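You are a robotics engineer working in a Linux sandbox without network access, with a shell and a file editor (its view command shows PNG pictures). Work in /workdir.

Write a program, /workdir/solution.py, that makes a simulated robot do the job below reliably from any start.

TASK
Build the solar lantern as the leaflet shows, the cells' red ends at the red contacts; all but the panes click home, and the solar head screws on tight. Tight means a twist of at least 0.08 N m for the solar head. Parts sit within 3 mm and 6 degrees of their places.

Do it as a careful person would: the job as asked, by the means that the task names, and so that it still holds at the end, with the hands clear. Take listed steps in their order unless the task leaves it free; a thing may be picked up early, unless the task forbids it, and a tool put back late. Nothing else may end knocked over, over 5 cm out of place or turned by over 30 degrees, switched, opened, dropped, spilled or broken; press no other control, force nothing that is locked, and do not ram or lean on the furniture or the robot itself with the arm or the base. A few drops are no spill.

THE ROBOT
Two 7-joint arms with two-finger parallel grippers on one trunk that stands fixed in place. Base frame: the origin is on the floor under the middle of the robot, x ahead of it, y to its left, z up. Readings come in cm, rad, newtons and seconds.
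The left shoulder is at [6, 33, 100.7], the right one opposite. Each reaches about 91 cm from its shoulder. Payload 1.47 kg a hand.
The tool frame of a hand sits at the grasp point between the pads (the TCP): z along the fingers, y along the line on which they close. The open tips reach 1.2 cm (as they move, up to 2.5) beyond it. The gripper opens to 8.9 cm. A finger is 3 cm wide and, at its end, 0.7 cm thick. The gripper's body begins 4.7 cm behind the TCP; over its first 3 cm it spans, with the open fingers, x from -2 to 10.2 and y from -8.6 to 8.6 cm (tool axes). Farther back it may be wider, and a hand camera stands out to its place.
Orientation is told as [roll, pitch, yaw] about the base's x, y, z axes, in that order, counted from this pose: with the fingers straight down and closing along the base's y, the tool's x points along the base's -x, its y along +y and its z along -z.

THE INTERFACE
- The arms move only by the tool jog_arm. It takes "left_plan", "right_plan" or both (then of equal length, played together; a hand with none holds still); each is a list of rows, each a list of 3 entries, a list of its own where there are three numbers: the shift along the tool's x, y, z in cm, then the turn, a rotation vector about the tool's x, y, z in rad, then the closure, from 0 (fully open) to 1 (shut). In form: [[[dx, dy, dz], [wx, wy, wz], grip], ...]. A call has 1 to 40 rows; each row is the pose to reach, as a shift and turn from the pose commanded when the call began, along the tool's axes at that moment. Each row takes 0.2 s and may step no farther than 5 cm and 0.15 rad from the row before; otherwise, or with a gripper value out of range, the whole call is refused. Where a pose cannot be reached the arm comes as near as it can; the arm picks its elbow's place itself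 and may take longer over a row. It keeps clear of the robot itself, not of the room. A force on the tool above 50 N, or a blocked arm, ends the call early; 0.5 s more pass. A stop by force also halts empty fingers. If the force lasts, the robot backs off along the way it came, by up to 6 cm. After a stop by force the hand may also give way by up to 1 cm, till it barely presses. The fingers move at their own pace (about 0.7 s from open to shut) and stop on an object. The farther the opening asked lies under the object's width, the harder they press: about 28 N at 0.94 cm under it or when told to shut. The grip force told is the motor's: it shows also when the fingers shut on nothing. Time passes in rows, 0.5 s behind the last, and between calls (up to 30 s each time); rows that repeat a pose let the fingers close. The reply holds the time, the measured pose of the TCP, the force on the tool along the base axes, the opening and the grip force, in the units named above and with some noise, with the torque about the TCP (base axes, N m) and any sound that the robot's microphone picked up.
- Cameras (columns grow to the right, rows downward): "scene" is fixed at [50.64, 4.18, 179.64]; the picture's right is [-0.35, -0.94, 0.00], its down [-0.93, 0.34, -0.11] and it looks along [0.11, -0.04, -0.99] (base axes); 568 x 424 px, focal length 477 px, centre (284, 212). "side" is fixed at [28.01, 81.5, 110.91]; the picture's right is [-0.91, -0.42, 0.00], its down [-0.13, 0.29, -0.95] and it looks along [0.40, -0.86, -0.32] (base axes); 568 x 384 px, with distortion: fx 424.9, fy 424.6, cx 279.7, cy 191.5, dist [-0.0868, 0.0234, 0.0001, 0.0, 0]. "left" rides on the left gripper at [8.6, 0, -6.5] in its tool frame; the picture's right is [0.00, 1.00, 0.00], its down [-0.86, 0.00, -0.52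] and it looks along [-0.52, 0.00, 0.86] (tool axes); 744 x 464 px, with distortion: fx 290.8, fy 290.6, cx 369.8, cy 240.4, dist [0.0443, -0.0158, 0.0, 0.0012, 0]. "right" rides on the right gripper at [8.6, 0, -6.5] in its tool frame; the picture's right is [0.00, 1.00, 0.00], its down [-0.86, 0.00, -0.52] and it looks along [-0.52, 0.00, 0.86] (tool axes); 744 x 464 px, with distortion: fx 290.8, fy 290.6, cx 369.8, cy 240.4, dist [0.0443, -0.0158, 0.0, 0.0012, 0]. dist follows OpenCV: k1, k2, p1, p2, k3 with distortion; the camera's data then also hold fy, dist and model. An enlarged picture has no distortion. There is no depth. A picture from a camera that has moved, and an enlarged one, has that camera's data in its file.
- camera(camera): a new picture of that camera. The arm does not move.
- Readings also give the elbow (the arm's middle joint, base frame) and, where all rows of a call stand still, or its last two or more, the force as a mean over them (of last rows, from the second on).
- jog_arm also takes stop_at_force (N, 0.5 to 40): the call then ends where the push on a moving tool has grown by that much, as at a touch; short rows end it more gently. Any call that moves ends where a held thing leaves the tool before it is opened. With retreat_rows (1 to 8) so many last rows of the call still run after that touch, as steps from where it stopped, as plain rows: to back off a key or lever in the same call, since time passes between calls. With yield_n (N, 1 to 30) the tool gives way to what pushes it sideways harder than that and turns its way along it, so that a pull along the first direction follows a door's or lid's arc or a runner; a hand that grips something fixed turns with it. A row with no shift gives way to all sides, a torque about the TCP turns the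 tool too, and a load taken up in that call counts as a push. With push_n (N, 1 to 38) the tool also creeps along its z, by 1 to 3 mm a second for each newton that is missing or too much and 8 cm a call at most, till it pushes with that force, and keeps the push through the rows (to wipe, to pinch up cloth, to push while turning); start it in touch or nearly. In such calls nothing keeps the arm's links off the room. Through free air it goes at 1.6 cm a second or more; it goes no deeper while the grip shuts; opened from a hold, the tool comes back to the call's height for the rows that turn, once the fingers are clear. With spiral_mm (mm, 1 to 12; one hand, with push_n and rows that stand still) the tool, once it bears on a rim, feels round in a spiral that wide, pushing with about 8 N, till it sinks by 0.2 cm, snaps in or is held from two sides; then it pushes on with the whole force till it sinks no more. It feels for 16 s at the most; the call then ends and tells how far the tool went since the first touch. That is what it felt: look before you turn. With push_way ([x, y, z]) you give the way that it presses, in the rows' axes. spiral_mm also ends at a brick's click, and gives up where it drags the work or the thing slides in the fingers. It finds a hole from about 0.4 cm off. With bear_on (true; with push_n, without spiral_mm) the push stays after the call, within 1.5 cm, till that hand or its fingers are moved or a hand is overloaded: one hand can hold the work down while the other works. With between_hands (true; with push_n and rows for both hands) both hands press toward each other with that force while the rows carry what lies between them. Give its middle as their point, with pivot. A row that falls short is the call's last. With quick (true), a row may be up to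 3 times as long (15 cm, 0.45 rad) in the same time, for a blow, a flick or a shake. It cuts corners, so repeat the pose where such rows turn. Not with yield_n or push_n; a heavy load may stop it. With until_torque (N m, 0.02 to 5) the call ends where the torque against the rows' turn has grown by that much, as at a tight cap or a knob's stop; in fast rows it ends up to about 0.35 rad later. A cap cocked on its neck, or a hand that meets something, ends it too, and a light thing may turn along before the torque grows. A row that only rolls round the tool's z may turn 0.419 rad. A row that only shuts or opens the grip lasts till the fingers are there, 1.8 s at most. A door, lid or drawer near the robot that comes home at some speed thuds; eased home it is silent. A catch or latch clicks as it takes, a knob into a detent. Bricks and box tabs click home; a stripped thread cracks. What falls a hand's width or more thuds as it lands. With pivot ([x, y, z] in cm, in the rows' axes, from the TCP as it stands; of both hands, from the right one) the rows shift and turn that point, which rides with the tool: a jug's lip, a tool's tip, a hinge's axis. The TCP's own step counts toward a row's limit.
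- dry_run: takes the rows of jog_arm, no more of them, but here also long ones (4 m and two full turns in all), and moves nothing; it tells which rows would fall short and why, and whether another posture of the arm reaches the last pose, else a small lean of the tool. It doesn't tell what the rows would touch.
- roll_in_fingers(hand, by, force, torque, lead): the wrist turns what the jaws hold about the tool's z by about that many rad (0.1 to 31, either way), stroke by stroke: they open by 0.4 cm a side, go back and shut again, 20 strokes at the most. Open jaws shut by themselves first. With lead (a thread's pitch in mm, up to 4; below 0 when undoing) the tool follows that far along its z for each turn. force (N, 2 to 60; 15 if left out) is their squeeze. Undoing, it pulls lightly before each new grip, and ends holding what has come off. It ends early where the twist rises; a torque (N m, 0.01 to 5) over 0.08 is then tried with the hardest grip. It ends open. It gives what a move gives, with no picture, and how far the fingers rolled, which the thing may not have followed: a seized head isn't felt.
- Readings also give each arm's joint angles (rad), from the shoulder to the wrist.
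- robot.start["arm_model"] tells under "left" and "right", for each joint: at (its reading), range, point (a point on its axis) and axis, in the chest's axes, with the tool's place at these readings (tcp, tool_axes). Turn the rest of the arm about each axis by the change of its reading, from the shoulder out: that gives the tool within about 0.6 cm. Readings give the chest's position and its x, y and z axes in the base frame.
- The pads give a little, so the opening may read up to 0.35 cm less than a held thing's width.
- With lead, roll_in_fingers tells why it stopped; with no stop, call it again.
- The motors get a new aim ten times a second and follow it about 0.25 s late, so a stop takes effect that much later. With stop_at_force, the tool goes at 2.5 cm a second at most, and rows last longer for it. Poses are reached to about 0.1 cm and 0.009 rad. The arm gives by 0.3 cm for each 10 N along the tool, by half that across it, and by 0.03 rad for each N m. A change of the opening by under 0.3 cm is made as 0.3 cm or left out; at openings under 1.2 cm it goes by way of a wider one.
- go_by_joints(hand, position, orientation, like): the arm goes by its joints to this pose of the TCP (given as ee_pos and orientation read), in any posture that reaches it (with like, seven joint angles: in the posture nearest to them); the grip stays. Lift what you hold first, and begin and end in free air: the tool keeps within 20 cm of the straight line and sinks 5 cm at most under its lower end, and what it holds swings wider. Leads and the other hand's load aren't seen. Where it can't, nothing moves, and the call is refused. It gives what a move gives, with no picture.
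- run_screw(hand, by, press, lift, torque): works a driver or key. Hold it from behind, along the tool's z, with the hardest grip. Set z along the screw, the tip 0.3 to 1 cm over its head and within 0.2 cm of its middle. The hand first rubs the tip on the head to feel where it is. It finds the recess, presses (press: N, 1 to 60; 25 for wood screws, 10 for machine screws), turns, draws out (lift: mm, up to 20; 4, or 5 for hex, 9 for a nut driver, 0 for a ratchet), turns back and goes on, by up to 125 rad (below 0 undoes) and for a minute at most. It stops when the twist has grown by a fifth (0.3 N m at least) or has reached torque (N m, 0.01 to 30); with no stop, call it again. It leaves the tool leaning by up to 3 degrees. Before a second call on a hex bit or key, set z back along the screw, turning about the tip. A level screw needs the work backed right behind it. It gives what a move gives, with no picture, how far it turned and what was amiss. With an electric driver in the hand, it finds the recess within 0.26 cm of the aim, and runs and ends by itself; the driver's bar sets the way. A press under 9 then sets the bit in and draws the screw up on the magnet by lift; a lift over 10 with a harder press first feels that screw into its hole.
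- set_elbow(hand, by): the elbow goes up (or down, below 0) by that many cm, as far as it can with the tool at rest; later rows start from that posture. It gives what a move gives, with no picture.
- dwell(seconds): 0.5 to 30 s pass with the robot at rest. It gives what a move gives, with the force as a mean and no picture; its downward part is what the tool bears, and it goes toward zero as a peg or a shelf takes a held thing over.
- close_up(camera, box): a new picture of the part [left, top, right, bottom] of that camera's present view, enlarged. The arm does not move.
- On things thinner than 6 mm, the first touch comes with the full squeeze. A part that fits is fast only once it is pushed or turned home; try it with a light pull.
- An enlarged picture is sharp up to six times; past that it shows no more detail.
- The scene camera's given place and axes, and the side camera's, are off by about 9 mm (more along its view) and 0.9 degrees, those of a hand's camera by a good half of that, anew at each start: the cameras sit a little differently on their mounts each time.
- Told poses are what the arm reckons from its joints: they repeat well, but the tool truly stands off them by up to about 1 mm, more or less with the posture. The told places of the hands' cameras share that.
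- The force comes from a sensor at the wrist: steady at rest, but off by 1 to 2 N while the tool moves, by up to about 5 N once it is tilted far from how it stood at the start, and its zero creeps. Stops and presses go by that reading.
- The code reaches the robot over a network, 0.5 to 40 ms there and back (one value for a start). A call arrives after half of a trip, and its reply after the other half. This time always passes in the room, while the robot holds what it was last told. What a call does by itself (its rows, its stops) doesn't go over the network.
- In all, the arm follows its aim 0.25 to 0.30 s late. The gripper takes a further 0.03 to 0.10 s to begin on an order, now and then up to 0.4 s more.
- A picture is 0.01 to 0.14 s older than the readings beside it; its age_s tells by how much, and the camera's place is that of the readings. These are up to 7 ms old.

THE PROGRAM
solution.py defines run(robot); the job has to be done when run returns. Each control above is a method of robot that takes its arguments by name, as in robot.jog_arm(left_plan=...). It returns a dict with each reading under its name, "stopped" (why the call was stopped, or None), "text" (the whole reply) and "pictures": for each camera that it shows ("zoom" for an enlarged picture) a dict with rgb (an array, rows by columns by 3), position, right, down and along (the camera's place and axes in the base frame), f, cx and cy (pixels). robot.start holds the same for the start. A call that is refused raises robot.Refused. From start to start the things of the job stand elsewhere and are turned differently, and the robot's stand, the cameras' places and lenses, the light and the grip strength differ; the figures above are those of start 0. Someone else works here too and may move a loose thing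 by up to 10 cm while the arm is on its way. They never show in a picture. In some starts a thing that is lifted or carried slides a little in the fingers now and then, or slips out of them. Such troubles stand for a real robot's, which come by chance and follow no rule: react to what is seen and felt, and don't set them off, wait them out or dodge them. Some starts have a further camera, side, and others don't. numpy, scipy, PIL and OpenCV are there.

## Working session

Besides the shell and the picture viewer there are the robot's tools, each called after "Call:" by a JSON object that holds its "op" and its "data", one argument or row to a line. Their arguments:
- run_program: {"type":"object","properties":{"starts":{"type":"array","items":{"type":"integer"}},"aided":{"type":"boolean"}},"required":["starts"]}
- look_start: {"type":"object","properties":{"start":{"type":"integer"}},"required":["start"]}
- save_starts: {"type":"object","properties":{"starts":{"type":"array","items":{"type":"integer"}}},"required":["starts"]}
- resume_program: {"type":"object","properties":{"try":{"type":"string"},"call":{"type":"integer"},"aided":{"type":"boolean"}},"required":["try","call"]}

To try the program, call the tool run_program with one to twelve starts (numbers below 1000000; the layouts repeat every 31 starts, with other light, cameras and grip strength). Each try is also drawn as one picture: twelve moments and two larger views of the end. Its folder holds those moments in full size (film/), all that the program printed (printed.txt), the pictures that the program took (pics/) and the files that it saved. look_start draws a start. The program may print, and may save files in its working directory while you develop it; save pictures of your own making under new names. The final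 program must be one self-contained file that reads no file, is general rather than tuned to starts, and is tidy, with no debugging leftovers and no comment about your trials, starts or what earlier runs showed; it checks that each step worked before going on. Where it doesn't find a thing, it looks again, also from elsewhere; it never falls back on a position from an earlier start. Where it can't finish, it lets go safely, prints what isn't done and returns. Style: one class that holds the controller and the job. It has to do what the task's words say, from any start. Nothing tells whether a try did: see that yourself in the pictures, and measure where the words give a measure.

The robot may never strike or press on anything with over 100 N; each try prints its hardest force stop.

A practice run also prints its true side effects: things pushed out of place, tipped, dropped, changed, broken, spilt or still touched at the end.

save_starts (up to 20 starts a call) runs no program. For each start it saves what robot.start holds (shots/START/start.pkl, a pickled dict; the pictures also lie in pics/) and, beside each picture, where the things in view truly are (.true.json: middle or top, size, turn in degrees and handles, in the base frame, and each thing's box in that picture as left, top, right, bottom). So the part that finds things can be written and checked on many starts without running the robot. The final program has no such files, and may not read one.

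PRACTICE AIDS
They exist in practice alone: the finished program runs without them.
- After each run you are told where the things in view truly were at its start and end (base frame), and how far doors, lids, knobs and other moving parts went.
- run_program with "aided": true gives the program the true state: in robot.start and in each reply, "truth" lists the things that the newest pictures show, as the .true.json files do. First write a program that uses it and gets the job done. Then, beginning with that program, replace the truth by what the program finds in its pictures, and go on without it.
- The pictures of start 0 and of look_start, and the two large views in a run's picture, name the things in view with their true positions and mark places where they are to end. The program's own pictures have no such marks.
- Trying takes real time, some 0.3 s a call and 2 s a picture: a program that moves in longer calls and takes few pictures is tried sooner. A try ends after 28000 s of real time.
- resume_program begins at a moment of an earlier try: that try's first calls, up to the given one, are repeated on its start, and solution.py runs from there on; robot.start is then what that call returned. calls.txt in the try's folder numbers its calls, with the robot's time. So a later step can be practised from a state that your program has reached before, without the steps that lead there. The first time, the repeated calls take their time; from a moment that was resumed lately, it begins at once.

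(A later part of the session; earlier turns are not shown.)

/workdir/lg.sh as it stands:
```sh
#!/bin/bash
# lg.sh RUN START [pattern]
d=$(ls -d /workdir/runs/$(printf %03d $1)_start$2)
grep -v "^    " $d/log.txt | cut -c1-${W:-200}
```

```bash
cd /workdir && ./lg.sh 58 14 | tail -n 120
```

```text
STEP 137 fit_part candle
PICK candle left call 137 [72.13  7.08 75.68] -> [57.92 -3.06 77.54] cost 9.87
  align candle [ 0.01 -0.1   0.07 -0.    0.01  0.  ]
  align candle [ 0.    0.02 -0.05 -0.   -0.   -0.  ]
  touch candle [0.02 0.01 0.98]
  press 20 [56.15 -4.18 81.31] heard: snap
STEP 157 fit_part post
PICK post right call 157 [ 50.59 -16.32  74.58] -> [62.42 -7.55 75.85] cost 1.06
  align post [ 0.16 -0.01 -0.21 -0.    0.   -0.  ]
  align post [ 0.   -0.08 -0.   -0.01  0.01  0.  ]
  touch post [ 0.02 -0.03  0.11]
  press 20 [62.68 -7.58 87.95] heard: snap
STEP 176 fit_part post
PICK post right call 176 [ 50.95 -21.1   74.58] -> [62.51  1.57 76.04] cost 1.01
  align post [ 0.02 -0.02 -0.03  0.01 -0.   -0.  ]
  touch post [-0.08  0.    0.07]
  press 20 [62.6   1.66 87.96] heard: snap
STEP 194 fit_part post
PICK post right call 194 [ 51.31 -25.89  74.58] -> [53.4  -7.69 76.03] cost 0.87
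  align post [ 0.01 -0.23  0.02 -0.    0.01 -0.  ]
  align post [-0.09  0.13 -0.09  0.01  0.   -0.  ]
  align post [ 0.11 -0.06  0.02 -0.   -0.01  0.  ]
  align post [ 0.02 -0.02  0.02  0.    0.   -0.  ]
  touch post [-0.04 -0.04  0.11]
  press 20 [53.69 -7.59 87.95] heard: snap
STEP 218 fit_part post
PICK post right call 218 [ 51.67 -30.67  74.59] -> [53.39  1.45 75.99] cost 0.82
  MISHAP INJECT ('post', 3) 0.25 [ 56.8  -18.23  99.53] call 230
  MISHAP 430.6 dropped
  seek post [ 56.76 -18.24  73.98]
  seek found [ 52.08 -23.1   76.99] [-1.   -0.08 -0.  ]  ('corner post', array([ 52., -23.,  77.]))
PICK post left call 238 [ 58.11 -22.65  77.  ] -> [53.39  1.45 75.99] cost 17.14
  align post [ 0.02  0.26 -0.    0.01  0.01 -0.01]
  align post [ 0.04  0.04  0.02 -0.   -0.   -0.  ]
  touch post [-0.01 -0.01  0.07]
  press 20 [53.42  2.98 89.38] heard: snap
STEP 258 fit_part pane
PICK pane right call 258 [ 68.2  -23.28  74.45] -> [62.54 -2.88 77.57] cost 1.29
  MISHAP INJECT ('pane', 0) 0.52 [ 65.18  -9.02 103.84] call 269
  MISHAP 525.1 dropped
  seek pane [65.11 -9.08 74.  ]
  seek found [ 64.64 -10.41  78.79] [-0.23  0.35  0.91]  ('lantern pane', array([ 64.5, -10.3,  78.6]))
PICK pane right call 277 [ 65.79 -12.17  74.15] -> [62.54 -2.88 77.57] cost 7.81
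  MISHAP 565.7 the pane is not between the pads
  seek pane [ 66.04 -12.03  74.1 ]
  seek found [ 68.43 -14.07  74.14] [-0.5   0.86  0.  ]  ('lantern pane', array([ 68.3, -13.9,  74.1]))
PICK pane right call 293 [ 71.01 -18.47  74.14] -> [76.61 -9.39 74.15] cost 68.22
PICK pane right call 310 [76.63 -9.38 74.23] -> [62.54 -2.88 77.57] cost 22.89
  align pane [-0.07  0.08 -0.06 -0.   -0.    0.  ]
  align pane [-0.06  0.04  0.09 -0.    0.    0.  ]
  touch pane [ 0.   0.  10.8]
  align pane [-0.03 -0.07 -0.06 -0.    0.    0.  ]
  align pane [-0.02  0.06  0.05 -0.    0.    0.  ]
  touch pane [-0.1   0.01 10.81]
  align pane [-0.05 -0.14  0.03 -0.    0.    0.  ]
  align pane [ 0.02  0.08 -0.03 -0.    0.    0.  ]
  align pane [-0.01  0.03 -0.02 -0.   -0.01 -0.01]
  touch pane [-0.11 -0.02 10.29]
  align pane [ 0.01  0.36  0.02  0.   -0.01 -0.01]
  align pane [-0.01 -0.06 -0.03 -0.01 -0.    0.01]
  touch pane [ 0.05 -0.01 10.79]
  MISHAP 702.7 the pane does not go in
PICK pane right call 363 [62.74 -2.91 90.73] -> [62.54 -2.88 77.57] cost 16.66
  align pane [-0.04 -0.05  0.08 -0.   -0.   -0.  ]
  touch pane [ 0.07 -0.07 10.83]
  align pane [-0.1  -0.05 -0.04 -0.   -0.   -0.  ]
  align pane [ 0.04 -0.   -0.01 -0.   -0.   -0.  ]
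  touch pane [-0.02  0.04 10.8 ]
  align pane [ 0.06 -0.16 -0.02 -0.   -0.   -0.  ]
  align pane [-0.08 -0.01  0.05  0.    0.01 -0.  ]
  align pane [ 0.04  0.01 -0.07 -0.   -0.    0.01]
  touch pane [-0.01  0.05 10.81]
  align pane [ 0.08  0.33 -0.04 -0.   -0.    0.01]
  align pane [-0.1  -0.03  0.    0.    0.01 -0.  ]
  align pane [ 0.08 -0.05  0.05 -0.   -0.   -0.  ]
  align pane [ 0.02  0.14 -0.06  0.01 -0.    0.01]
  touch pane [ 0.07  0.01 10.81]
  MISHAP 801.1 the pane does not go in
PICK pane right call 410 [62.77 -2.85 90.72] -> [62.54 -2.88 77.57] cost 16.67
  align pane [ 0.03 -0.02 -0.04  0.   -0.   -0.  ]
  touch pane [ 0.1   0.   10.77]
  align pane [-0.01 -0.01 -0.02  0.   -0.   -0.  ]
  touch pane [ 0.12 -0.04 10.77]
  align pane [-0.03 -0.16 -0.04  0.   -0.   -0.  ]
  align pane [ 0.05  0.05  0.03  0.   -0.   -0.  ]
  touch pane [ 0.01 -0.04  3.81]
  placed pane False
  MISHAP 889.2 the pane is not in its seat
  seek pane [63.19 -2.68 77.65]
  seek found [62.91 -2.72 81.93] [0.01 0.01 1.  ]  ('lantern pane', array([62.4, -3.1, 82.7]))
PICK pane right call 459 [62.86 -2.76 76.83] -> [63.19 -2.68 77.65] cost 1.94
  align pane [-0.3   0.03  0.89  0.    0.01  0.  ]
  align pane [ 0.01 -0.06 -0.03 -0.   -0.    0.  ]
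  touch pane [-0.04  0.03  0.09]
  placed pane [-0.    0.    0.06 -0.   -0.    0.  ]
STEP 481 fit_part pane
PICK pane right call 481 [ 66.43 -27.44  74.48] -> [58.97 -7.47 77.68] cost 1.04
  MISHAP INJECT ('pane', 1) 0.16 [ 64.1  -18.64 103.84] call 494
  MISHAP 1021.1 dropped
  seek pane [ 64.08 -18.6   74.  ]
  seek found [ 66.46 -18.26  75.89] [-0.43 -0.82  0.37]  ('lantern pane', array([ 66.4, -18.1,  76. ]))
PICK pane right call 502 [ 68.65 -14.06  74.  ] -> [58.97 -7.47 77.68] cost 14.49
  align pane [ 0.09  0.05 -0.17  0.01 -0.01  0.01]
  align pane [-0.01  0.08  0.09  0.    0.   -0.  ]
  touch pane [-0.04 -0.05  3.82]
  placed pane [ 0.    0.   -0.02 -0.    0.    0.  ]
STEP 526 fit_part pane
PICK pane right call 526 [ 64.34 -31.41  74.44] -> [58.31  1.6  77.66] cost 1.09
  align pane [-0.1  -0.09  0.18 -0.01 -0.   -0.  ]
  align pane [ 0.05  0.08  0.06  0.01 -0.   -0.  ]
  align pane [-0.04 -0.08 -0.05 -0.    0.   -0.  ]
  align pane [ 0.    0.01  0.05 -0.    0.   -0.  ]
  touch pane [0.03 0.08 0.04]
  placed pane [ 0.    0.    0.06 -0.    0.   -0.  ]
STEP 554 fit_part pane
PICK pane right call 554 [ 62.29 -35.33  74.43] -> [54.09 -3.33 77.67] cost 0.96
  align pane [-0.11 -0.09  0.14 -0.   -0.01 -0.  ]
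  align pane [ 0.07 -0.04 -0.01  0.   -0.    0.  ]
  touch pane [-0.02  0.01  0.02]
  placed pane [-0.    0.    0.06 -0.   -0.    0.  ]
```

```bash
cd /workdir && cat src/f_job.py
```

```text
    # -------------------------------------------------------------- handling

    def outline(self, *things):
        return np.vstack([carry(thing.pose @ thing.kind.box, CUBE) for thing in things])

    def pick(self, plan):
        hand, thing, width = plan.hand, plan.thing, plan.hold.width
        if thing is self.load:
            return
        expected = thing.pose
        self.fingers(hand, width + plan.slack)
        self.travel(hand, shift(z=HOVER) @ thing.pose @ plan.grip)
        subject = thing.home if thing.stowed and thing.kind is PANE else thing
        sway, height = 0.05 if subject.kind is POST else 0.002, 0.3 if thing.kind is CELL else 0.04
        spread = [0.3, 0.3, 0.1, 0.03, 0.03, 0.08] if thing.askew else [0.8, 0.8, height, sway, sway, 0.15]
        self.confirm(self.look(hand, self.outline(subject), 1.5), subject, spread)
        if np.linalg.norm((thing.pose - expected)[:3, 3]) > 1.2:
            raise Mishap(f'the {thing.kind.name} has been moved')
        goal = thing.pose @ plan.grip
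        self.move(hand, shift(z=HOVER - 0.8) @ goal)
        if thing.kind is CELL and thing.pose[2, 3] > self.table + 0.95:
            self.glide(hand, shift(z=0.5) @ goal, 0.5, stop_at_force=5)
            self.glide(hand, shift(z=-0.4) @ goal, 0.12, stop_at_force=2.5)
        else:
            self.glide(hand, goal, 0.5, stop_at_force=5)
        if self.tool(hand)[2, 3] > goal[2, 3] + (0.5 if thing.askew else 0.3):
            raise Mishap(f'the fingers met something over the {thing.kind.name}')
        self.fingers(hand, 0)
        if not self.pinches(width):
            self.fingers(hand, max(width + plan.slack, self.opening(hand) + RELEASE))
            self.lost = thing
            raise Mishap(f'the {thing.kind.name} is not between the pads')
        missed = six_of(inverse(self.tool(hand)) @ goal) * (1, 0, 1, 0, 1, 0)
        missed[1] = np.median(self.pad_offsets[hand][-5:])
        self.load, thing.grip, thing.hold = thing, step(missed) @ inverse(plan.grip), plan.hold
        thing.stowed = thing.askew = False
        gripped = self.opening(hand)
        self.rise(hand, plan.lift)
        self.check_grip(slipping=plan.hold is BY_FACES and self.opening(hand) < gripped - 0.02)

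    def let_go(self, hand):
        thing = self.load
        self.update(thing, self.tool(hand) @ thing.grip)
        self.fingers(hand, max(thing.hold.width, self.opening(hand)) + RELEASE)
        self.load = None
        tips = bounds(self.tool(hand) @ hand_boxes(thing.hold.width))[0][:, 2].min()
        self.rise(hand, max(HOVER, self.outline(thing)[:, 2].max() + 1 - tips))

    def put_down(self):
        """Lowers the part straight down till it bears, and lets go of it."""
        hand = self.active
        self.glide(hand, shift(z=self.table + 1 - self.tool(hand)[2, 3]) @ self.tool(hand), 0.5, stop_at_force=6)
        self.let_go(hand)

    def set_down(self, plan):
        hand, thing = plan.hand, plan.thing
        self.travel(hand, shift(z=HOVER) @ plan.target @ inverse(thing.grip))
        self.confirm_load([self.look_at_load()])
        goal = plan.target @ inverse(thing.grip)
        self.move(hand, shift(z=1.5) @ goal, 0.5, stop_at_force=5)
        self.glide(hand, shift(z=-0.4) @ goal, 0.2, stop_at_force=3)
        self.let_go(hand)
        self.update(thing, plan.target)
        self.confirm(self.look(hand, self.outline(thing), 1.5), thing, [0.8, 0.8, 0.1, 0.005, 0.005, 0.15])

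    def align(self, hand, seat):
        """Brings the part right over its seat, by pictures that show both; gives the tool's pose with the part seated."""
        thing = self.load
        for _ in range(4):
            views = [self.look_at_load(self.base)]
            if not thing.hold.drop and self.shows_lantern(views[0]):
                self.confirm(views[0], self.base, NUDGED)
            self.confirm_load(views + (self.side_views(thing) if thing.kind is PANE else []))
            target = self.base.pose @ seat
            if not thing.kind.turns:
                target = target @ turn(z=heading(inverse(target) @ thing.pose))
            goal = target @ inverse(thing.grip)
            error = six_of(inverse(shift(z=thing.kind.lead) @ target) @ thing.pose)
            self.note(f'align {thing.kind.name}', error)
            if np.linalg.norm((target - thing.pose)[:2, 3]) < 0.08 and np.linalg.norm(error[3:]) < 0.02:
                break
            self.move(hand, shift(z=thing.kind.lead) @ goal)
        return goal

    def downward(self, hand, force):
        """The options of a move that keeps up this force straight down."""
        return {'push_n': force, 'push_way': (-self.tool(hand)[2, :3]).tolist()}

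    def press(self, hand, force, **options):
        return self.jog(hand, [np.zeros(6)] * 6, **self.downward(hand, force), **options)

    def wipe_out(self, thing):
        """Wipes a part that cannot be gripped into the open, if there is a way."""
        if found := self.wipe_plan(thing):
            hand, tool, way = found
            self.note('DRAG', thing.kind.name, hand, tool[:3, 3], lean(tool), way)
            self.fingers(hand, 0)
            self.travel(hand, shift(z=HOVER) @ tool)
            if self.glide(hand, shift(z=-1.2) @ tool, 0.2, stop_at_force=3):
                self.glide(hand, shift(*way) @ self.tool(hand), 0.4, **self.downward(hand, 4))
                self.update(thing, shift(*way / 2) @ thing.pose)

    def lower(self, hand, goal, feel):
        """Lowers the part till it bears, feeling round for the way in if asked; tells whether it has entered its seat."""
        kind, drop = self.load.kind, self.load.hold.drop
        entered = 3.0 if kind is PANE else kind.snap + 0.25

        def height():
            return self.tool(hand)[2, 3] - goal[2, 3] - drop

        self.glide(hand, shift(z=-0.2 - height()) @ self.tool(hand), 0.3, stop_at_force=4)
        self.note(f'touch {kind.name}', (self.tool(hand) - goal)[:3, 3])
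        self.check_grip()
        if kind is PANE and entered < height() < 8.8 - drop:
            self.glide(hand, shift(z=-0.2 - height()) @ self.tool(hand), 0.3, stop_at_force=10, yield_n=2)
            self.note(f'push {kind.name}', (self.tool(hand) - goal)[:3, 3])
        elif kind is not PANE and feel and height() > entered:
            self.press(hand, 8, spiral_mm=3)
            self.note(f'spiral {kind.name}', (self.tool(hand) - goal)[:3, 3])
        return height() < entered

    def click_home(self, hand):
        """Pushes the part home, ever harder till it has been heard to click; tells whether it did."""
        for force in (20, 30, 36):
            self.press(hand, force)
            self.note('press', force, self.tool(hand)[:3, 3], self.heard)
            if 'snap' in self.heard:
                return True
        return False

    def roll(self, hand, angle, **options):
        """Turns the head in the fingers; gives how far they rolled, and whether the twist rose to the torque asked for."""
        text = self.call('roll_in_fingers', hand=hand, by=angle, lead=math.copysign(4, angle), force=30, **options)['text']
        self.closure[hand] = 1 - self.opening(hand) / WIDEST
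        return sum(map(float, re.findall(r'rolled: (-?[\d.]+)', text))), 'rose to the torque' in text

    def screw_tight(self, hand):
        """Turns the head on till the twist is well over what counts as tight; takes it off again if it binds within its first turn."""
        rolled, tight = self.roll(hand, 14, torque=0.15)
        if tight and rolled > 2 * PI:
            return True
        self.roll(hand, -14)
        self.fingers(hand, 0)
        return False

    def insert(self, plan):
        hand, thing, kind = plan.hand, plan.thing, plan.thing.kind
        thing.aim = inverse(self.base.pose) @ plan.target
        self.travel(hand, shift(z=kind.lead) @ plan.target @ inverse(thing.grip))
        for attempt, aside in enumerate((0, 0, 0.15, -0.15)):
            goal = self.align(hand, thing.aim @ shift(y=aside * (kind is PANE)))
            if kind is HEAD and lean(goal) > 0.06:
                raise Mishap(f'the {kind.name} has tilted in the fingers')
            self.heard = ''
            if self.lower(hand, goal, kind is CELL or attempt > 0):
                if kind is PANE or (self.screw_tight(hand) if kind is HEAD else self.click_home(hand)):
                    break
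            self.rise(hand, goal[2, 3] + kind.lead - self.tool(hand)[2, 3])
        else:
            raise Mishap(f'the {kind.name} does not go in')
        self.let_go(hand)
        self.check_seated(hand, thing)
        thing.seat = thing.aim

    def check_seated(self, hand, thing):
        """Looks how the lantern stands now, and whether a part that gave no click is all the way in."""
        thing.pose = self.base.pose @ thing.aim
        if lean(self.tool(hand)) > 1:
            self.gaze(hand, self.base.pose[:3, 3] + (0, 0, 7), 32, (PI, 2.2, -2.2, 1.2, -1.2))
        view = self.look(hand, self.outline(thing, self.base), 0.8)
        lantern = self.fit(view, self.base, TURNED if thing.kind is HEAD else NUDGED)
        if lantern is not None:
            self.update(self.base, lantern)
        thing.pose = self.base.pose @ thing.aim
        if 'snap' not in self.heard:
            view = next(iter(self.side_views(thing)), view) if thing.kind is PANE else view
            play = 0.8 if thing.kind is HEAD else 0.002
            seen = self.fit(view, thing, [play, play, 1.0, 0.001, 0.001, 0.001])
            self.note(f'placed {thing.kind.name}', seen is not None and six_of(inverse(thing.pose) @ seen))
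            if seen is None:
                self.lost = thing
                raise Mishap(f'the {thing.kind.name} is not in its seat')
            if (seen - thing.pose)[2, 3] > 0.3:
                thing.pose, thing.askew = seen, True
                raise Mishap(f'the {thing.kind.name} stands too high')

    # -------------------------------------------------------------- the job

    def lay_aside(self, thing, keep_clear=()):
        plan = self.detour(thing, keep_clear=keep_clear)
        if plan is None:
            raise Mishap(f'the {thing.kind.name} cannot be laid aside')
        self.pick(plan)
        self.set_down(plan)

    def prepare_site(self):
        if self.load and self.load is not self.base:
            self.lay_aside(self.load)
        poses, in_the_way = self.building_site()
        for thing in in_the_way:
            self.lay_aside(thing, [poses[0] @ BASE.box])
        if poses:
            plan = self.plan(self.base, self.base.pose, poses, False)
            if plan is None:
                raise Mishap('the base is out of reach')
            self.pick(plan)
            self.set_down(plan)

    def right_head(self, head):
        """Lays a head that has fallen over back on its open side, by way of its rim: one grip tips it by a quarter turn at most."""
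        for _ in range(3):
            if head.pose[2, 2] < 0.5 and (plan := self.detour(head) or self.onto_rim(head)):
                self.pick(plan)
                self.set_down(plan)

    def fit_part(self, kind, seats):
        """Builds in one part of a kind, on the farthest free seat that it can be taken to, by way of the table if need be.

        A part in the hand goes first, then one that has fallen on the lantern, then one that has left its fixture.
        """
        filled = [thing.seat for thing in self.lantern() if thing.kind is kind]
        free = [seat for seat in seats if all(np.linalg.norm((seat - other)[:2, 3]) > 1 for other in filled)]
        free = [self.seats(kind, seat) for seat in sorted(free, key=lambda seat: -(self.base.pose @ seat)[0, 3])]
        loose = sorted((thing for thing in self.things if thing.kind is kind and thing.seat is None), key=lambda thing: -thing.pose[1, 3])
        loose = [self.load] if self.load else [thing for thing in loose if self.in_lantern(thing, thing.pose)] or loose
        if kind is HEAD:
            self.right_head(loose[0])
        for group in ([thing for thing in loose if thing.stowed == stowed] for stowed in (False, True)):
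            plan = self.first_plan(group, free)
            if plan is None and group and (aside := self.detour(group[0], sum(free, []))):
                self.pick(aside)
                self.set_down(aside)
                plan = self.first_plan(group[:1], free)
            if plan:
                self.pick(plan)
                return self.insert(plan)
        if not self.load and (strays := [thing for thing in loose if not thing.stowed]):
            self.lost = strays[0]
            self.wipe_out(strays[0])
        raise Mishap(f'the {kind.name} lies so that it cannot be taken to its place')

    def recover(self, attempt):
        """After a mishap: lifts the hand clear, sees whether it still holds its part, and finds what has gone astray."""
        if self.active and self.tool(self.active)[2, 3] < self.table + 25:
            self.rise(self.active, 3)
        if self.load:
            with contextlib.suppress(Mishap):
                self.confirm_load([self.look_at_load()])
        if self.lost:
            self.seek(self.lost)
            self.lost = None
        elif attempt > 1 and not self.unknown:
            self.review()

    def persist(self, action, *arguments):
        """Does a step of the job, recovering from mishaps and beginning it anew a few times."""
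        for attempt in range(ATTEMPTS):
            try:
                if attempt:
                    self.recover(attempt)
                return action(*arguments)
            except Mishap as mishap:
                self.note('MISHAP', self.reply['clock'], mishap)
                if attempt == ATTEMPTS - 1:
                    raise

    def note(self, *a): pass

    def withdraw(self):
        """Lays down what the hand still holds, and takes both hands clear."""
        if self.load:
            with contextlib.suppress(Mishap):
                self.lay_aside(self.load)
        if self.load:
            self.put_down()
        for hand in HANDS:
            try:
                self.park(hand)
            except Mishap:
                self.glide(hand, shift(z=8) @ self.tool(hand))

    def build(self):
        """Does the whole job, or as much of it as can be done, and says what is left."""
        left = [kind for kind, seats in STEPS for _ in seats]
        try:
            self.persist(self.survey)
            self.persist(self.feel_table)
            self.persist(self.prepare_site)
            for kind, seats in STEPS:
                for _ in seats:
                    self.persist(self.fit_part, kind, seats)
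                    left.remove(kind)
            print('The lantern is built.')
        except Exception as trouble:
            print(f'Stopped: {trouble}. Not built in: {", ".join(kind.name for kind in left)}.')
        with contextlib.suppress(Mishap):
            self.withdraw()
```

```bash
cd /workdir && cat src/e_plan.py src/b_robot.py
```

```text
    # -------------------------------------------------------------- planning

    def strain(self, hand, pose, rise, opening, obstacles):
        """How awkward it is to come straight down to a pose from that high; infinite where it is out of reach or blocked."""
        cost = 6 * lean(pose) ** 2 + 0.01 * abs(pose[1, 3] - self.shoulder(hand)[1])
        boxes = pose @ hand_boxes(opening)
        if bounds(boxes)[0][:, 2].min() < self.table - 0.2 or clearance(boxes, obstacles, 0.2) < 0.12:
            return math.inf
        for height in (0, rise):
            angles = self.posture(hand, shift(z=height) @ pose)
            gap = -1 if angles is None else clearance(self.body(hand, angles, opening)[1], obstacles)
            if gap < 0.12:
                return math.inf
            near_limits = np.maximum([0.9 - angles[3], 0.5 - angles[5], abs(angles[6]) - 2.6], 0).sum()
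            cost += 0.6 * max(0, 1.2 - gap) + 2 * near_limits + 0.03 * angles[6] ** 2
        return cost

    def plan(self, thing, pose, targets, seated, known=None):
        """The easiest hand and grip that take a thing from a pose to one of the targets: its seats, or places on the table.

        known keeps the strains that have been worked out for this thing in the present scene.
        """
        kind, members, best, known = thing.kind, self.carried_by(thing), None, {} if known is None else known
        passed = [other for other in self.lantern() if other.kind.name in PASSED.get(kind.name, ())]
        lift, under = (max(kind.lead, HOVER), passed) if self.in_lantern(thing, pose) else (HOVER, [thing.home] * (kind is CELL))
        around = {(hand, placing): self.obstacles(hand, members + (passed * seated if placing else under))
                  for hand in HANDS for placing in (False, True)}
        held = thing is self.load and pose is thing.pose

        def strain(hand, tool, rise, opening, placing):
            key = hand, (tool.round(1) + 0.0).tobytes(), rise, opening
            if key not in known:
                known[key] = self.strain(hand, tool, rise, min(opening, WIDEST), around[hand, placing])
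            return known[key]

        def least_cost(choice):
            return choice[1].cost + 6 * lean(pose @ choice[0]) ** 2

        choices = [(inverse(thing.grip), thing.hold)] if held else sorted(grips(kind, pose, self.table), key=least_cost)
        for (grip, hold), hand in itertools.product(choices, [self.active] if held else HANDS):
            bound = best.cost if best else math.inf
            if least_cost((grip, hold)) > bound:
                break
            lead, tilt, drop = (kind.lead, hold.tilt, hold.drop) if seated else (HOVER, 0.95, 0)
            options = [target for target in targets if lean(target @ grip) < tilt + 0.06]
            first, slack = min(((hold.cost + strain(hand, pose @ grip, lift, hold.width + slack, False) + 0.6 / slack, slack)
                                for slack in (1.4, 0.7) if options and not held), default=(0, 0))
            for target in options if first < bound else ():
                cost = first + strain(hand, shift(z=drop) @ target @ grip, lead - drop, hold.width + RELEASE, True) + 0.1 * (hand != self.active)
                if cost < (best.cost if best else math.inf):
                    best = SimpleNamespace(cost=cost, thing=thing, hand=hand, grip=grip, hold=hold, slack=slack, lift=lift, target=target)
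        return best

    def first_plan(self, things, seats):
        """A plan that takes one of the things straight to the first of the seats (lists of poses) for which there is one."""
        return next((plan for poses in seats for thing in things if (plan := self.plan(thing, thing.pose, poses, True))), None)

    def seats(self, kind, seat):
        """The poses, all alike to look at, in which a part fills its seat."""
        return [self.base.pose @ seat @ move for move in likenesses(kind, 1 if kind is CELL else 16)]

    def inland(self, points):
        """How far the points are from the table's front edge."""
        return (points[..., :2] - self.front[:2, 3]) @ self.front[:2, 0]

    def table_spots(self):
        """A grid of spots on the table, how far each is from the front edge, and how far from each shoulder."""
        spots = np.mgrid[30:80:1.0, -32:41:1.0].reshape(2, -1).T
        return spots, self.inland(spots), {hand: np.linalg.norm(spots - self.shoulder(hand)[:2], axis=1) for hand in HANDS}

    def building_site(self):
        """Poses for the base that both arms reach from above, and the small parts that lie in the way there."""
        small = [thing for thing in self.things if thing.kind in (COVER, CANDLE, HEAD) and thing.seat is None]
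        fixed = np.array(self.room + self.boxes([*small, *self.lantern()]))
        tall = [box for box in fixed if bounds(box)[1][2] > self.table + 8]
        spots, inland, reach = self.table_spots()
        away = np.linalg.norm(spots - self.base.pose[:2, 3], axis=1)
        awkward = np.maximum(reach['right'] - 60, 0) + np.maximum(reach['left'] - 65, 0)
        if awkward[away.argmin()] < 2:
            return [], []
        cost = (awkward + 0.03 * away + 0.25 * np.maximum(14 - inland, 0) + 0.25 * np.maximum(14 - distance_from(tall, spots), 0) +
                sum(1.5 * (distance_from([thing.pose @ thing.kind.box], spots) < 8.5) for thing in small))
        yaw = heading(self.base.pose)
        for k in np.argsort(np.where(inland > 8.5, cost, np.inf))[:600]:
            poses = [shift(*spots[k], self.table) @ turn(z=yaw - wrap(yaw, PI / 2) + n * PI / 2) for n in range(4)]
            outline = poses[0][None] @ BASE.box
            if clearance(outline, fixed) > 1.2:
                return poses, [thing for thing in small if clearance(outline, thing.pose[None] @ thing.kind.box) < 1.2]
        return [], []

    def free_places(self, thing, rest, keep_clear=()):
        """Lists of poses in which a thing may be laid aside to rest so, one list for each spot, the roomiest and handiest first."""
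        lie = resting(thing.kind, rest)
        radius = np.linalg.norm(carry(lie, thing.kind.model.corners)[:, :2], axis=1).max()
        boxes = [*self.room, *self.boxes([thing]), *keep_clear]
        spots, inland, reach = self.table_spots()
        gap = distance_from(boxes, spots) - radius
        tall = distance_from([box for box in boxes if bounds(box)[1][2] > self.table + 8], spots)
        cost = (0.03 * np.linalg.norm(spots - thing.pose[:2, 3], axis=1) + 0.5 * np.maximum(3 - gap, 0) + 0.2 * np.maximum(13 - tall, 0) +
                0.2 * np.maximum(radius + 4 - inland, 0) + 0.3 * np.maximum(np.minimum(*reach.values()) - 62, 0))
        cost[(gap < 0.8) | (inland < radius + 1.5)] = np.inf
        for _ in range(15):
            k = cost.argmin()
            if cost[k] == np.inf:
                return
            cost[np.linalg.norm(spots - spots[k], axis=1) < 4] = np.inf
            yield [shift(*spots[k], self.table) @ turn(z=n * PI / 4) @ lie for n in range(8)]

    def onto_rim(self, head):
        """A plan that stands the head on its rim, best so that it can be laid flat from there; None if there is none."""
        known, plans = {}, []
        for poses in itertools.islice(self.free_places(head, LYING), 6):
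            flat = [shift(*(poses[0] @ HEAD.box)[:2, 3], self.table) @ turn(z=n * PI / 4) for n in range(8)]
            for pose in poses:
                if plan := self.plan(head, head.pose, [pose @ turn(z=n * PI / 4) for n in range(8)], False, known):
                    onward = self.plan(head, plan.target, flat, False, known)
                    plan.cost += onward.cost if onward else 100
                    plans.append(plan)
        return min(plans, key=lambda plan: plan.cost, default=None)

    def detour(self, thing, seats=None, keep_clear=()):
        """A plan that lays a thing aside; with seats, so that it can go into one of them from there. None if there is none."""
        known = {}
        for poses in self.free_places(thing, UPRIGHT if thing is self.load and thing.hold is BY_FACES else thing.kind.rests[0], keep_clear):
            if seats is None and thing.kind is CANDLE:
                poses = [pose for pose in poses if pose[0, 2] < -0.5]
            plans = [plan for pose in poses if (plan := self.plan(thing, thing.pose, [pose], False, known))]
            for plan in plans if seats is not None else ():
                onward = self.plan(thing, plan.target, seats, True, known)
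                plan.cost += 3 * onward.cost if onward else math.inf
            if any(plan.cost < math.inf for plan in plans):
                return min(plans, key=lambda plan: plan.cost)
        return None

    def ways_out(self, thing):
        """The shifts along the table that bring a part into the open without running it into anything, the best first."""
        sunk = shift(z=self.table - self.outline(thing)[:, 2].min()) @ thing.pose @ thing.kind.box
        others, found = self.room + self.boxes([thing]), []
        for k, length in itertools.product(range(0, 8, 1 if thing.kind.turns else 4), (4, 8, 12, 16)):
            way = turn(z=heading(thing.pose, 2) + k * PI / 4)[:3, 0] * length
            gaps = np.array([[clearance(shift(*way * share) @ sunk[None], other[None]) for other in others] for share in np.linspace(0, 1, 17)])
            if (gaps > np.minimum(gaps[0], 0) - 0.3).all() and self.inland(carry(sunk, CUBE) + way).min() > 0.5:
                found.append((gaps[-1].min() - gaps[0].min() - 0.05 * length, way))
        return [way for gain, way in sorted(found, key=lambda each: -each[0]) if gain > 0]

    def wipe_plan(self, thing):
        """The hand, the pose from which its shut tips land behind a part or else on it, and the way out; None if there is none."""
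        bulk, around = thing.pose @ thing.kind.box, {hand: self.obstacles(hand, [thing]) for hand in HANDS}
        top = bulk[:3, 3] + max([*bulk[:3, :3].T, *-bulk[:3, :3].T], key=lambda half: unit(half)[2])
        tips = [turn(z=heading(thing.pose, 2) + k * PI / 4) @ DOWN @ turn(y=side * tilt) @ shift(side * aside, 0, -tip_depth(0))
                for k in range(8) for side in (1, -1) for tilt, aside in ((0, 0), (0.05, 1.2), (0.3, 1.6), (0.6, 1.6))]
        for way in self.ways_out(thing):
            behind = np.r_[(bulk[:3, 3] - unit(way) * (np.abs(unit(way) @ bulk[:3, :3]).sum() + 1.8))[:2], self.table]
            for spot in (behind, top) if self.inland(behind) > 0.3 else (top,):
                options = [(0, hand, shift(*spot) @ shift(z=0.4) @ tool) for hand in HANDS for tool in tips]
                for share in np.linspace(0, 1, 7):
                    options = [(total, hand, tool) for cost, hand, tool in options
                               if (total := cost + self.strain(hand, shift(*way * share) @ tool, HOVER, 0, around[hand])) < math.inf]
                if options:
                    return *min(options, key=lambda option: option[0])[1:], way
        return None


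# ------------------------------------------------------------------ the hand

HANDS = ('left', 'right')
OTHER = {'left': 'right', 'right': 'left'}
DOWN = np.diag([-1.0, 1.0, -1.0, 1.0])
MOUNT = shift(8.64, 0, -6.5) @ turn(y=-0.5434) @ turn(z=PI / 2)
PARK = {hand: shift(37, y, 113) @ turn(z=PI) @ DOWN for hand, y in zip(HANDS, (45, -34))}
WORKSPACE = ((28, -55), (98, 52))
TILTS = (0, 0.1, -0.1, 0.2, -0.2, 0.3, -0.3, 0.45, -0.45, 0.6, -0.6, 0.785, -0.785)
WIDEST = 8.88
HOVER = 4.0
RELEASE = 0.6
CARRYING_PACE = 1.8
ATTEMPTS = 8
NUDGED = (0.6, 0.6, 0.08, 0.003, 0.003, 0.06)
TURNED = (1.0, 1.0, 0.05, 0.002, 0.002, 0.45)


def rows_for(change, pace):
    """How many rows a shift and turn takes, at pace cm a row."""
    return max(np.linalg.norm(change[:3]) / pace, np.linalg.norm(change[3:]) / 0.1, 1e-6)


def eased(rows):
    """The shares of a way that so many rows reach, with half a step at either end."""
    count = math.ceil(rows)
    return np.r_[np.arange(count) + 0.5, count] / count


def tip_depth(opening):
    """How far the finger tips reach beyond the TCP."""
    return math.sqrt(5.5 ** 2 - (opening / 2 - 0.9) ** 2) - 2.955


def finger_solids(opening, margin):
    """The fingers as the hand's camera sees them."""
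    tip, inner = tip_depth(opening), opening / 2
    solids = []
    for side in (1, -1):
        solids += [box(1.6 + margin, 0.36 + margin / 2, tip - 4.0, tip + margin, 0, side * (inner + 0.36 + margin / 2)),
                   box(0.8 + margin, 0.35 + margin, tip - 4.0, tip - 0.8 + margin, 0, side * (inner + 1.05)),
                   box(1.5 + margin, 1.5 + margin, tip - 8.0, tip - 3.9 + margin, 0, side * (inner + 1.5))]
    return solids


@functools.lru_cache(64)
def hand_boxes(opening):
    """Boxes round the fingers, their links, the gripper's body, its camera and the last joint."""
    tip, inner = tip_depth(opening), opening / 2
    fingers = [cuboid((-half, half), (side * inner, side * (inner + thick)), (tip - far, tip - near)) for side in (1, -1)
               for half, thick, near, far in ((1.6, 0.72, 0, 4), (0.8, 1.4, 0.8, 4), (1.5, 2.4, 3.7, 5.2), (1.5, 3.5, 5.2, 6.4),
                                              (1.5, 4.4, 6.4, 10))]
    return np.array(fingers + [cuboid((-2.4, 2.9), (-5, 5), (-12, -4.6)), cuboid((-5.5, 0), (-3.5, 3.5), (-12, -8.2)),
                               cuboid((7, 10.8), (-1.5, 1.5), (-10, -6.2)), cuboid((2.9, 8), (-1, 1), (-14, -8.5)),
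                               cuboid((-4.7, 4.7), (-4.7, 6.2), (-30, -12))])


def limb(start, end, axis, sideways):
    """A box round a link of the arm, which reaches sideways along its joint's axis."""
    along = unit(end - start - axis * (axis @ (end - start)))
    frame = shift(*start)
    frame[:3, :3] = np.c_[along, axis, np.cross(along, axis)]
    return frame @ cuboid((-4.5, np.linalg.norm(end - start) + 4.5), (-sideways, 5), (-4.5, 4.5))


def tool_frame(point, closing, toward):
    """The pose at a point that closes along one direction and points as nearly as it can along another."""
    along, frame = unit(toward - closing * (closing @ toward)), shift(*point)
    frame[:3, :3] = np.c_[np.cross(closing, along), closing, along]
    return frame


def grips(kind, pose, table):
    """The tool's poses, in the part's frame, that hold a part which lies so; each with its pinch.

    Tilted fingers are set off to keep their lower corner from the table; for a head on its rim, the corner that will be lower once it lies flat.
    A pane that lies propped up may also be taken square to its face.
    """
    down = -pose[2, :3]
    offset = -1.6 if kind is HEAD and abs(pose[2, 2]) < 0.5 else 1.6
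    for hold in kind.pinches:
        for angle, tilt in itertools.product(hold.angles, TILTS[:1] if hold.drop else TILTS):
            closing = turn(z=angle)[:3, 1]
            slope = abs(closing @ down)
            room = carry(pose, hold.point)[2] - table - hold.floor - slope * (hold.width / 2 + 1.1) * (not hold.drop)
            room = room if kind in (POST, PANE, CANDLE) else min(room, hold.deep)
            if slope < 0.4 and room > 0.2:
                deep = min(hold.deep, room)
                share = min(1.0, room / (deep * math.cos(tilt) + 1.6 * abs(math.sin(tilt))))
                yield (tool_frame(hold.point, closing, down) @ turn(y=tilt) @
                       shift(offset * (1 - share) * np.sign(tilt), 0, share * deep - tip_depth(hold.width))), hold
            if hold.drop and 0.7 < abs(down[1]) < 0.998:
                yield tool_frame(hold.point, closing, down * (0, 1, 0)) @ shift(z=hold.deep - tip_depth(hold.width)), hold
```

```bash
cd /workdir && cat src/c_control.py
```

```text
class Mishap(Exception):
    """A step did not go as planned."""


@dataclasses.dataclass(eq=False)
class Thing:
    """Something on the table or in a hand."""
    kind: SimpleNamespace
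    pose: np.ndarray
    home: 'Thing' = None  # the fixture that it came in
    stowed: bool = False  # whether it is in that fixture
    askew: bool = False  # whether it has fallen and does not rest flat on the table
    seat: np.ndarray = None  # its pose in the base, once it is built in
    grip: np.ndarray = None  # its pose in the tool, while it is held
    aim: np.ndarray = None  # the seat that it was last taken to
    hold: SimpleNamespace = None  # the pinch by which it is held


class LanternBuilder:
    """The controller of the two arms, and the job."""

    def __init__(self, robot):
        self.robot = robot
        self.reply = robot.start
        self.closure = dict.fromkeys(HANDS, 0.0)
        self.mount_error = dict.fromkeys(HANDS, np.eye(4))
        self.pad_offsets = {hand: [0.0] for hand in HANDS}
        self.sights = []
        self.heard = ''
        self.table = 74.0
        self.front = None
        self.room = []
        self.unknown = [cuboid((25, 110), (-70, 70), (0, self.table + 15))]
        self.things = []
        self.base = None
        self.load = None
        self.lost = None
        self.active = None

    # -------------------------------------------------------------- readings

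    def call(self, control, **arguments):
        try:
            self.reply = {**self.reply, **getattr(self.robot, control)(**arguments)}
        except self.robot.Refused as refusal:
            raise Mishap(str(refusal)) from refusal
        self.heard += ''.join(line for line in self.reply['text'].splitlines() if line.startswith('heard'))
        return self.reply

    def reading(self, hand, name):
        return np.array(self.reply[f'{hand}_{name}'], float)

    def tool(self, hand):
        pose = shift(*self.reading(hand, 'ee_pos'))
        pose[:3, :3] = Rotation.from_euler('xyz', self.reading(hand, 'orientation')).as_matrix()
        return pose @ DOWN

    def opening(self, hand):
        return round(float(self.reading(hand, 'grip_width')), 2)

    def holds(self, hand):
        return self.load is not None and hand == self.active

    # -------------------------------------------------------------- kinematics

    def shoulder(self, hand):
        return np.add(self.robot.start['chest position'], self.robot.start['arm_model'][hand]['point'][0])

    def arm(self, hand, angles):
        """The tool's pose and the joints' points and axes at these joint angles."""
        model = self.robot.start['arm_model'][hand]
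        rotation, origin = np.eye(3), np.array(self.robot.start['chest position'], float)
        points, axes = np.array(model['point']), unit(np.array(model['axis']))
        for k, change in enumerate(angles - np.array(model['at'])):
            joint = cv2.Rodrigues(axes[k] * change)[0]
            moved = rotation @ (points[k] - joint @ points[k])
            points[k], axes[k] = rotation @ points[k] + origin, rotation @ axes[k]
            rotation, origin = rotation @ joint, origin + moved
        pose = shift(*(rotation @ model['tcp'] + origin))
        pose[:3, :3] = rotation @ np.array(model['tool_axes']).T
        return pose, points, axes

    def posture(self, hand, pose):
        """Joint angles for the pose with the elbow straight up, or None where the arm would be near a limit."""
        wrist = carry(pose, [0, 0, -24.7]) - self.shoulder(hand)
        if np.linalg.norm(wrist) > 73:
            return None
        angles = np.array([math.atan2(wrist[1], wrist[0]) * self.robot.start['arm_model'][hand]['axis'][0][2], 0.3, 0, 1.7, 0, 1.0, 0])
        at, _, axes = self.arm(hand, angles)
        angles[6] = heading(inverse(at) @ pose) * (axes[6] @ at[:3, 2])
        free = [0, 1, 3, 4, 5, 6]
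        for _ in range(20):
            at, points, axes = self.arm(hand, angles)
            error = np.r_[(pose[:3, 3] - at[:3, 3]) / 30, cv2.Rodrigues(pose[:3, :3] @ at[:3, :3].T)[0].ravel()]
            if np.abs(error).max() < 5e-4:
                angles[6] = wrap(angles[6])
                roomy = 0.62 < angles[3] < 2.9 and 0.2 < angles[5] < 2.7 and abs(angles[4]) < 2.4 and abs(angles[6]) < 2.9
                return angles if roomy else None
            jacobian = np.vstack([np.cross(axes, at[:3, 3] - points).T / 30, axes.T])[:, free]
            change = jacobian.T @ np.linalg.solve(jacobian @ jacobian.T + 1e-3 * np.eye(6), error)
            angles[free] += change * min(1.0, 0.5 / np.abs(change).max())
        return None

    def body(self, hand, angles, opening):
        """The tool's pose, and boxes round the hand, the forearm and the elbow."""
        pose, points, axes = self.arm(hand, angles)
        forearm, elbow = limb(points[5], points[3], axes[5], 11), limb(points[3], points[2], axes[3], 12.5)
        return pose, np.concatenate([pose @ hand_boxes(opening), [forearm, elbow]])

    def obstacles(self, hand, without=(), parked=True):
        """Boxes round the room, the things on the table and the other arm, be it parked or where it is."""
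        other = OTHER[hand]
        angles = self.posture(other, PARK[other]) if parked else self.reading(other, 'joint angles')
        return np.array([*self.room, *self.unknown, *self.body(other, angles, WIDEST)[1], *self.boxes(without)])

    def boxes(self, without=()):
        return [thing.pose @ thing.kind.box for thing in self.others(without)]

    # -------------------------------------------------------------- motion

    def jog(self, hand, steps, **options):
        """Plays steps (shift and rotation vector in the tool's axes) as rows; gives the reason of a stop, if any."""
        rows = [[list(map(float, six[:3])), list(map(float, six[3:])), self.closure[hand]] for six in steps]
        return self.call('jog_arm', **{f'{hand}_plan': rows}, **options)['stopped']

    def glide(self, hand, goal, pace=3.0, **options):
        """Goes straight to the goal, by pace cm a row at most; gives the reason of a stop, if any."""
        change = six_of(inverse(self.tool(hand)) @ goal)
        return self.jog(hand, [change * share for share in eased(min(rows_for(change, pace), 39))], **options)

    def move(self, hand, goal, pace=3.0, **options):
        stopped = self.glide(hand, goal, pace, **options)
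        if stopped:
            raise Mishap(stopped)

    def rise(self, hand, height):
        self.move(hand, shift(z=height) @ self.tool(hand), 1.5)

    def swing(self, hand, pose, angles, splits=2):
        """Goes to the pose by the joints, in two halves if it is refused in one go."""
        try:
            stopped = self.call('go_by_joints', hand=hand, position=pose[:3, 3].tolist(), like=angles.tolist(),
                                orientation=Rotation.from_matrix((pose @ DOWN)[:3, :3]).as_euler('xyz').tolist())['stopped']
        except Mishap:
            if not splits:
                raise
            self.note('split swing', self.reading(hand, 'joint angles'), angles)
            halfway = (self.reading(hand, 'joint angles') + angles) / 2
            self.swing(hand, self.arm(hand, halfway)[0], halfway, splits - 1)
            return self.swing(hand, pose, angles, splits - 1)
        if stopped:
            raise Mishap(stopped)

    def bear(self, hand, angles):
        """Carries the load gently along the way that the joints would take to these angles."""
        start = self.reading(hand, 'joint angles')
        offset = six_of(inverse(self.arm(hand, start)[0]) @ self.tool(hand))

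        def way(shares):
            return [self.arm(hand, start + (angles - start) * share)[0] @ step(offset * (1 - share)) for share in shares]

        samples = way(np.linspace(0, 1, 11))
        shares = eased(10 * max(rows_for(six_of(inverse(a) @ b), CARRYING_PACE) for a, b in zip(samples, samples[1:])))
        for stretch in np.array_split(shares, math.ceil(len(shares) / 30)):
            stopped = self.jog(hand, [six_of(inverse(self.tool(hand)) @ pose) for pose in way(stretch)])
            if stopped:
                raise Mishap(stopped)

    def fingers(self, hand, opening):
        self.closure[hand] = float(np.clip(1 - opening / WIDEST, 0, 1))
        self.jog(hand, [np.zeros(6)] * 2)

    def route(self, hand, goal):
        """The lowest clear way to the goal: the poses after rising and before sinking, and the posture for the second."""
        opening, load = self.opening(hand), self.load if self.holds(hand) else None
        carried = np.array([load.grip @ load.kind.box] if load else np.zeros((0, 4, 4)))
        sunk = shift(z=load.hold.slide if load else 0) @ carried
        obstacles = self.obstacles(hand, [load], parked=False)
        ends = [(self.tool(hand), self.reading(hand, 'joint angles')), (goal, self.posture(hand, goal))]
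        allowance = max(0.0, 0.8 - clearance(self.body(hand, ends[0][1], opening)[1][-2:], obstacles))

        def gap(angles):
            """The least clearance; links that begin in a tight spot may stay as near as they are."""
            pose, boxes = self.body(hand, angles, opening)
            return min(clearance(np.concatenate([boxes[:-2], pose @ carried, pose @ sunk]), obstacles), clearance(boxes[-2:], obstacles) + allowance)

        def clear(first, last, margin):
            count = math.ceil(np.abs(last - first) @ (35, 35, 20, 20, 10, 12, 5) + 1e-6)
            near = gap(first) - 0.25, gap(last) - 0.25
            return all(gap(first + (last - first) * k / count) > min(margin, near[0] + 0.2 * k, near[1] + 0.2 * (count - k))
                       for k in range(1, count))

        @functools.cache
        def station(end, margin, height, pull):
            """The pose and posture over an end, drawn toward the shoulder by pull for each cm of lift; None if they are blocked."""
            pose, below = ends[end]
            lift = max(0.0, self.table + height - bounds(pose @ np.concatenate([hand_boxes(opening), carried]))[0][:, 2].min())
            pose = shift(*unit((self.shoulder(hand) - pose[:3, 3])[:2]) * pull * lift, lift) @ pose
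            angles = self.posture(hand, pose) if lift else below
            least = margin / 3 if end else min(margin / 3, gap(below) - 0.01 + (gap(below) < 0))
            return (pose, angles) if angles is not None and gap(angles) > least and clear(below, angles, 0) else None

        pulls = sorted(itertools.product((0, 0.4, 0.8, -0.4), repeat=2), key=lambda pair: np.abs(pair).sum())
        for margin, height, pair in itertools.product((1.5, 0.5), np.arange(7.5, 48, 2.5), pulls) if ends[1][1] is not None else ():
            up, over = (station(end, margin, height, pull) for end, pull in enumerate(pair))
            if up and over and clear(up[1], over[1], margin):
                return up[0], *over
        raise Mishap('there is no clear way for the arm')

    def convey(self, hand, goal):
        """Takes the hand to the goal over whatever is in the way."""
        up, over, angles = self.route(hand, goal)
        if np.linalg.norm((up - self.tool(hand))[:3, 3]) > 0.1:
            self.move(hand, up)
        if self.holds(hand):
            self.bear(hand, angles)
        else:
            self.swing(hand, over, angles)
        if np.linalg.norm((over - goal)[:3, 3]) > 0.1:
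            self.move(hand, goal, stop_at_force=8)

    def park(self, hand):
        if np.abs(self.tool(hand) - PARK[hand]).max() > 0.5:
            self.convey(hand, PARK[hand])

    def travel(self, hand, goal):
        """Parks the other hand, then takes this one to the goal."""
        self.park(OTHER[hand])
        if self.load is None:
            self.active = hand
        self.convey(hand, goal)

    # -------------------------------------------------------------- pictures

    def look(self, hand, points=None, margin=1.0):
        """A picture of the hand's camera, enlarged to the points with a margin in cm."""
        lens = self.robot.start['pictures'][hand]
        size = np.array(lens['rgb'].shape[1::-1], float)
        low, high = np.zeros(2), size
        if points is not None:
            local = carry(inverse(self.tool(hand) @ MOUNT @ self.mount_error[hand]), points)
            depth = np.maximum(local[:, 2:], 2.0)
            slopes = np.clip(np.vstack([(local[:, :2] - margin) / depth, (local[:, :2] + margin) / depth]), -1.3, 1.3)
            square = (slopes ** 2).sum(1, keepdims=True)
            pixels = slopes * (1 + lens['dist'][0] * square + lens['dist'][1] * square ** 2) * lens['f'] + (lens['cx'], lens['cy'])
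            low, high = np.clip(pixels.min(0), 0, size), np.clip(pixels.max(0), 0, size)
            span = size * np.clip(((high - low) / size).max(), 1 / 6, 1)
            low = np.clip((low + high - span) / 2, 0, size - span)
            high = low + span
        picture = self.call('close_up', camera=hand, box=[round(v) for v in (*low, *high)])['pictures']['zoom']
        opening = self.load.hold.width + 0.2 if self.holds(hand) else self.opening(hand)
        return make_view(picture, hand, self.tool(hand) @ MOUNT, self.mount_error[hand], opening, self.table)

    def viewpoint(self, hand, point, distance, ways, parked=True):
        """A pose from which the hand's camera points at the point from that far: the first of the ways (bearing,
        outward tilt and yaw of the tool) that is within reach and clear, or None."""
        obstacles = self.obstacles(hand, [self.load] if parked else [], parked)
        for bearing, tilt, yaw in ways:
            pose = turn(z=bearing) @ turn(y=-tilt) @ turn(z=yaw) @ DOWN
            pose[:3, 3] = point - carry(pose @ MOUNT, unit(np.array([0, -0.15, 1])) * distance)
            angles = self.posture(hand, pose)
            if angles is not None and clearance(self.body(hand, angles, WIDEST)[1], obstacles) > (1.5 if parked else 2.9):
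                return pose
        return None

    def bearing(self, hand, point):
        return math.atan2(*(point - self.shoulder(hand))[1::-1])

    def gaze(self, hand, point, distance, yaws):
        """Points the hand's camera at the point, with the tool as upright as the arm allows; tells whether it could."""
        pose = self.viewpoint(hand, point, distance, itertools.product([self.bearing(hand, point)], np.arange(0, 1.0, 0.15), yaws))
        if pose is not None:
            self.travel(hand, pose)
        return pose is not None

    def side_views(self, pane):
        """The picture, if it can be had, that the free hand takes of the lantern and of the face of a pane in or over it.

        The camera's pose is corrected so that the picture agrees with where the lantern is known to be.
        """
        hand, point = OTHER[self.active], pane.pose[:3, 3]
        bearings = [self.bearing(hand, point) + swing for swing in (0, 0.3, -0.3, 0.6, -0.6, 0.9, -0.9)]
        ways = [(bearing, tilt, 0) for bearing in bearings for tilt in (0.6, 0.45, 0.75) if abs(math.sin(bearing - heading(pane.pose))) > 0.55]
        if np.abs(self.tool(hand) - PARK[hand]).max() < 0.5:
            pose = self.viewpoint(hand, point, 36, ways, parked=False)
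            if pose is None:
                return []
            self.convey(hand, pose)
        view = self.look(hand, self.outline(pane, self.base), 1.5)
        view.blockers.append(([planes_of(solid) for solid in finger_solids(self.opening(self.active), 0.15)], self.tool(self.active)))
        seen = self.fit(view, self.base, [0.4, 0.4, 0.4, 0.004, 0.004, 0.004])
        if seen is None:
            return []
        view.pose = self.base.pose @ inverse(seen) @ view.pose
        return [view]
```

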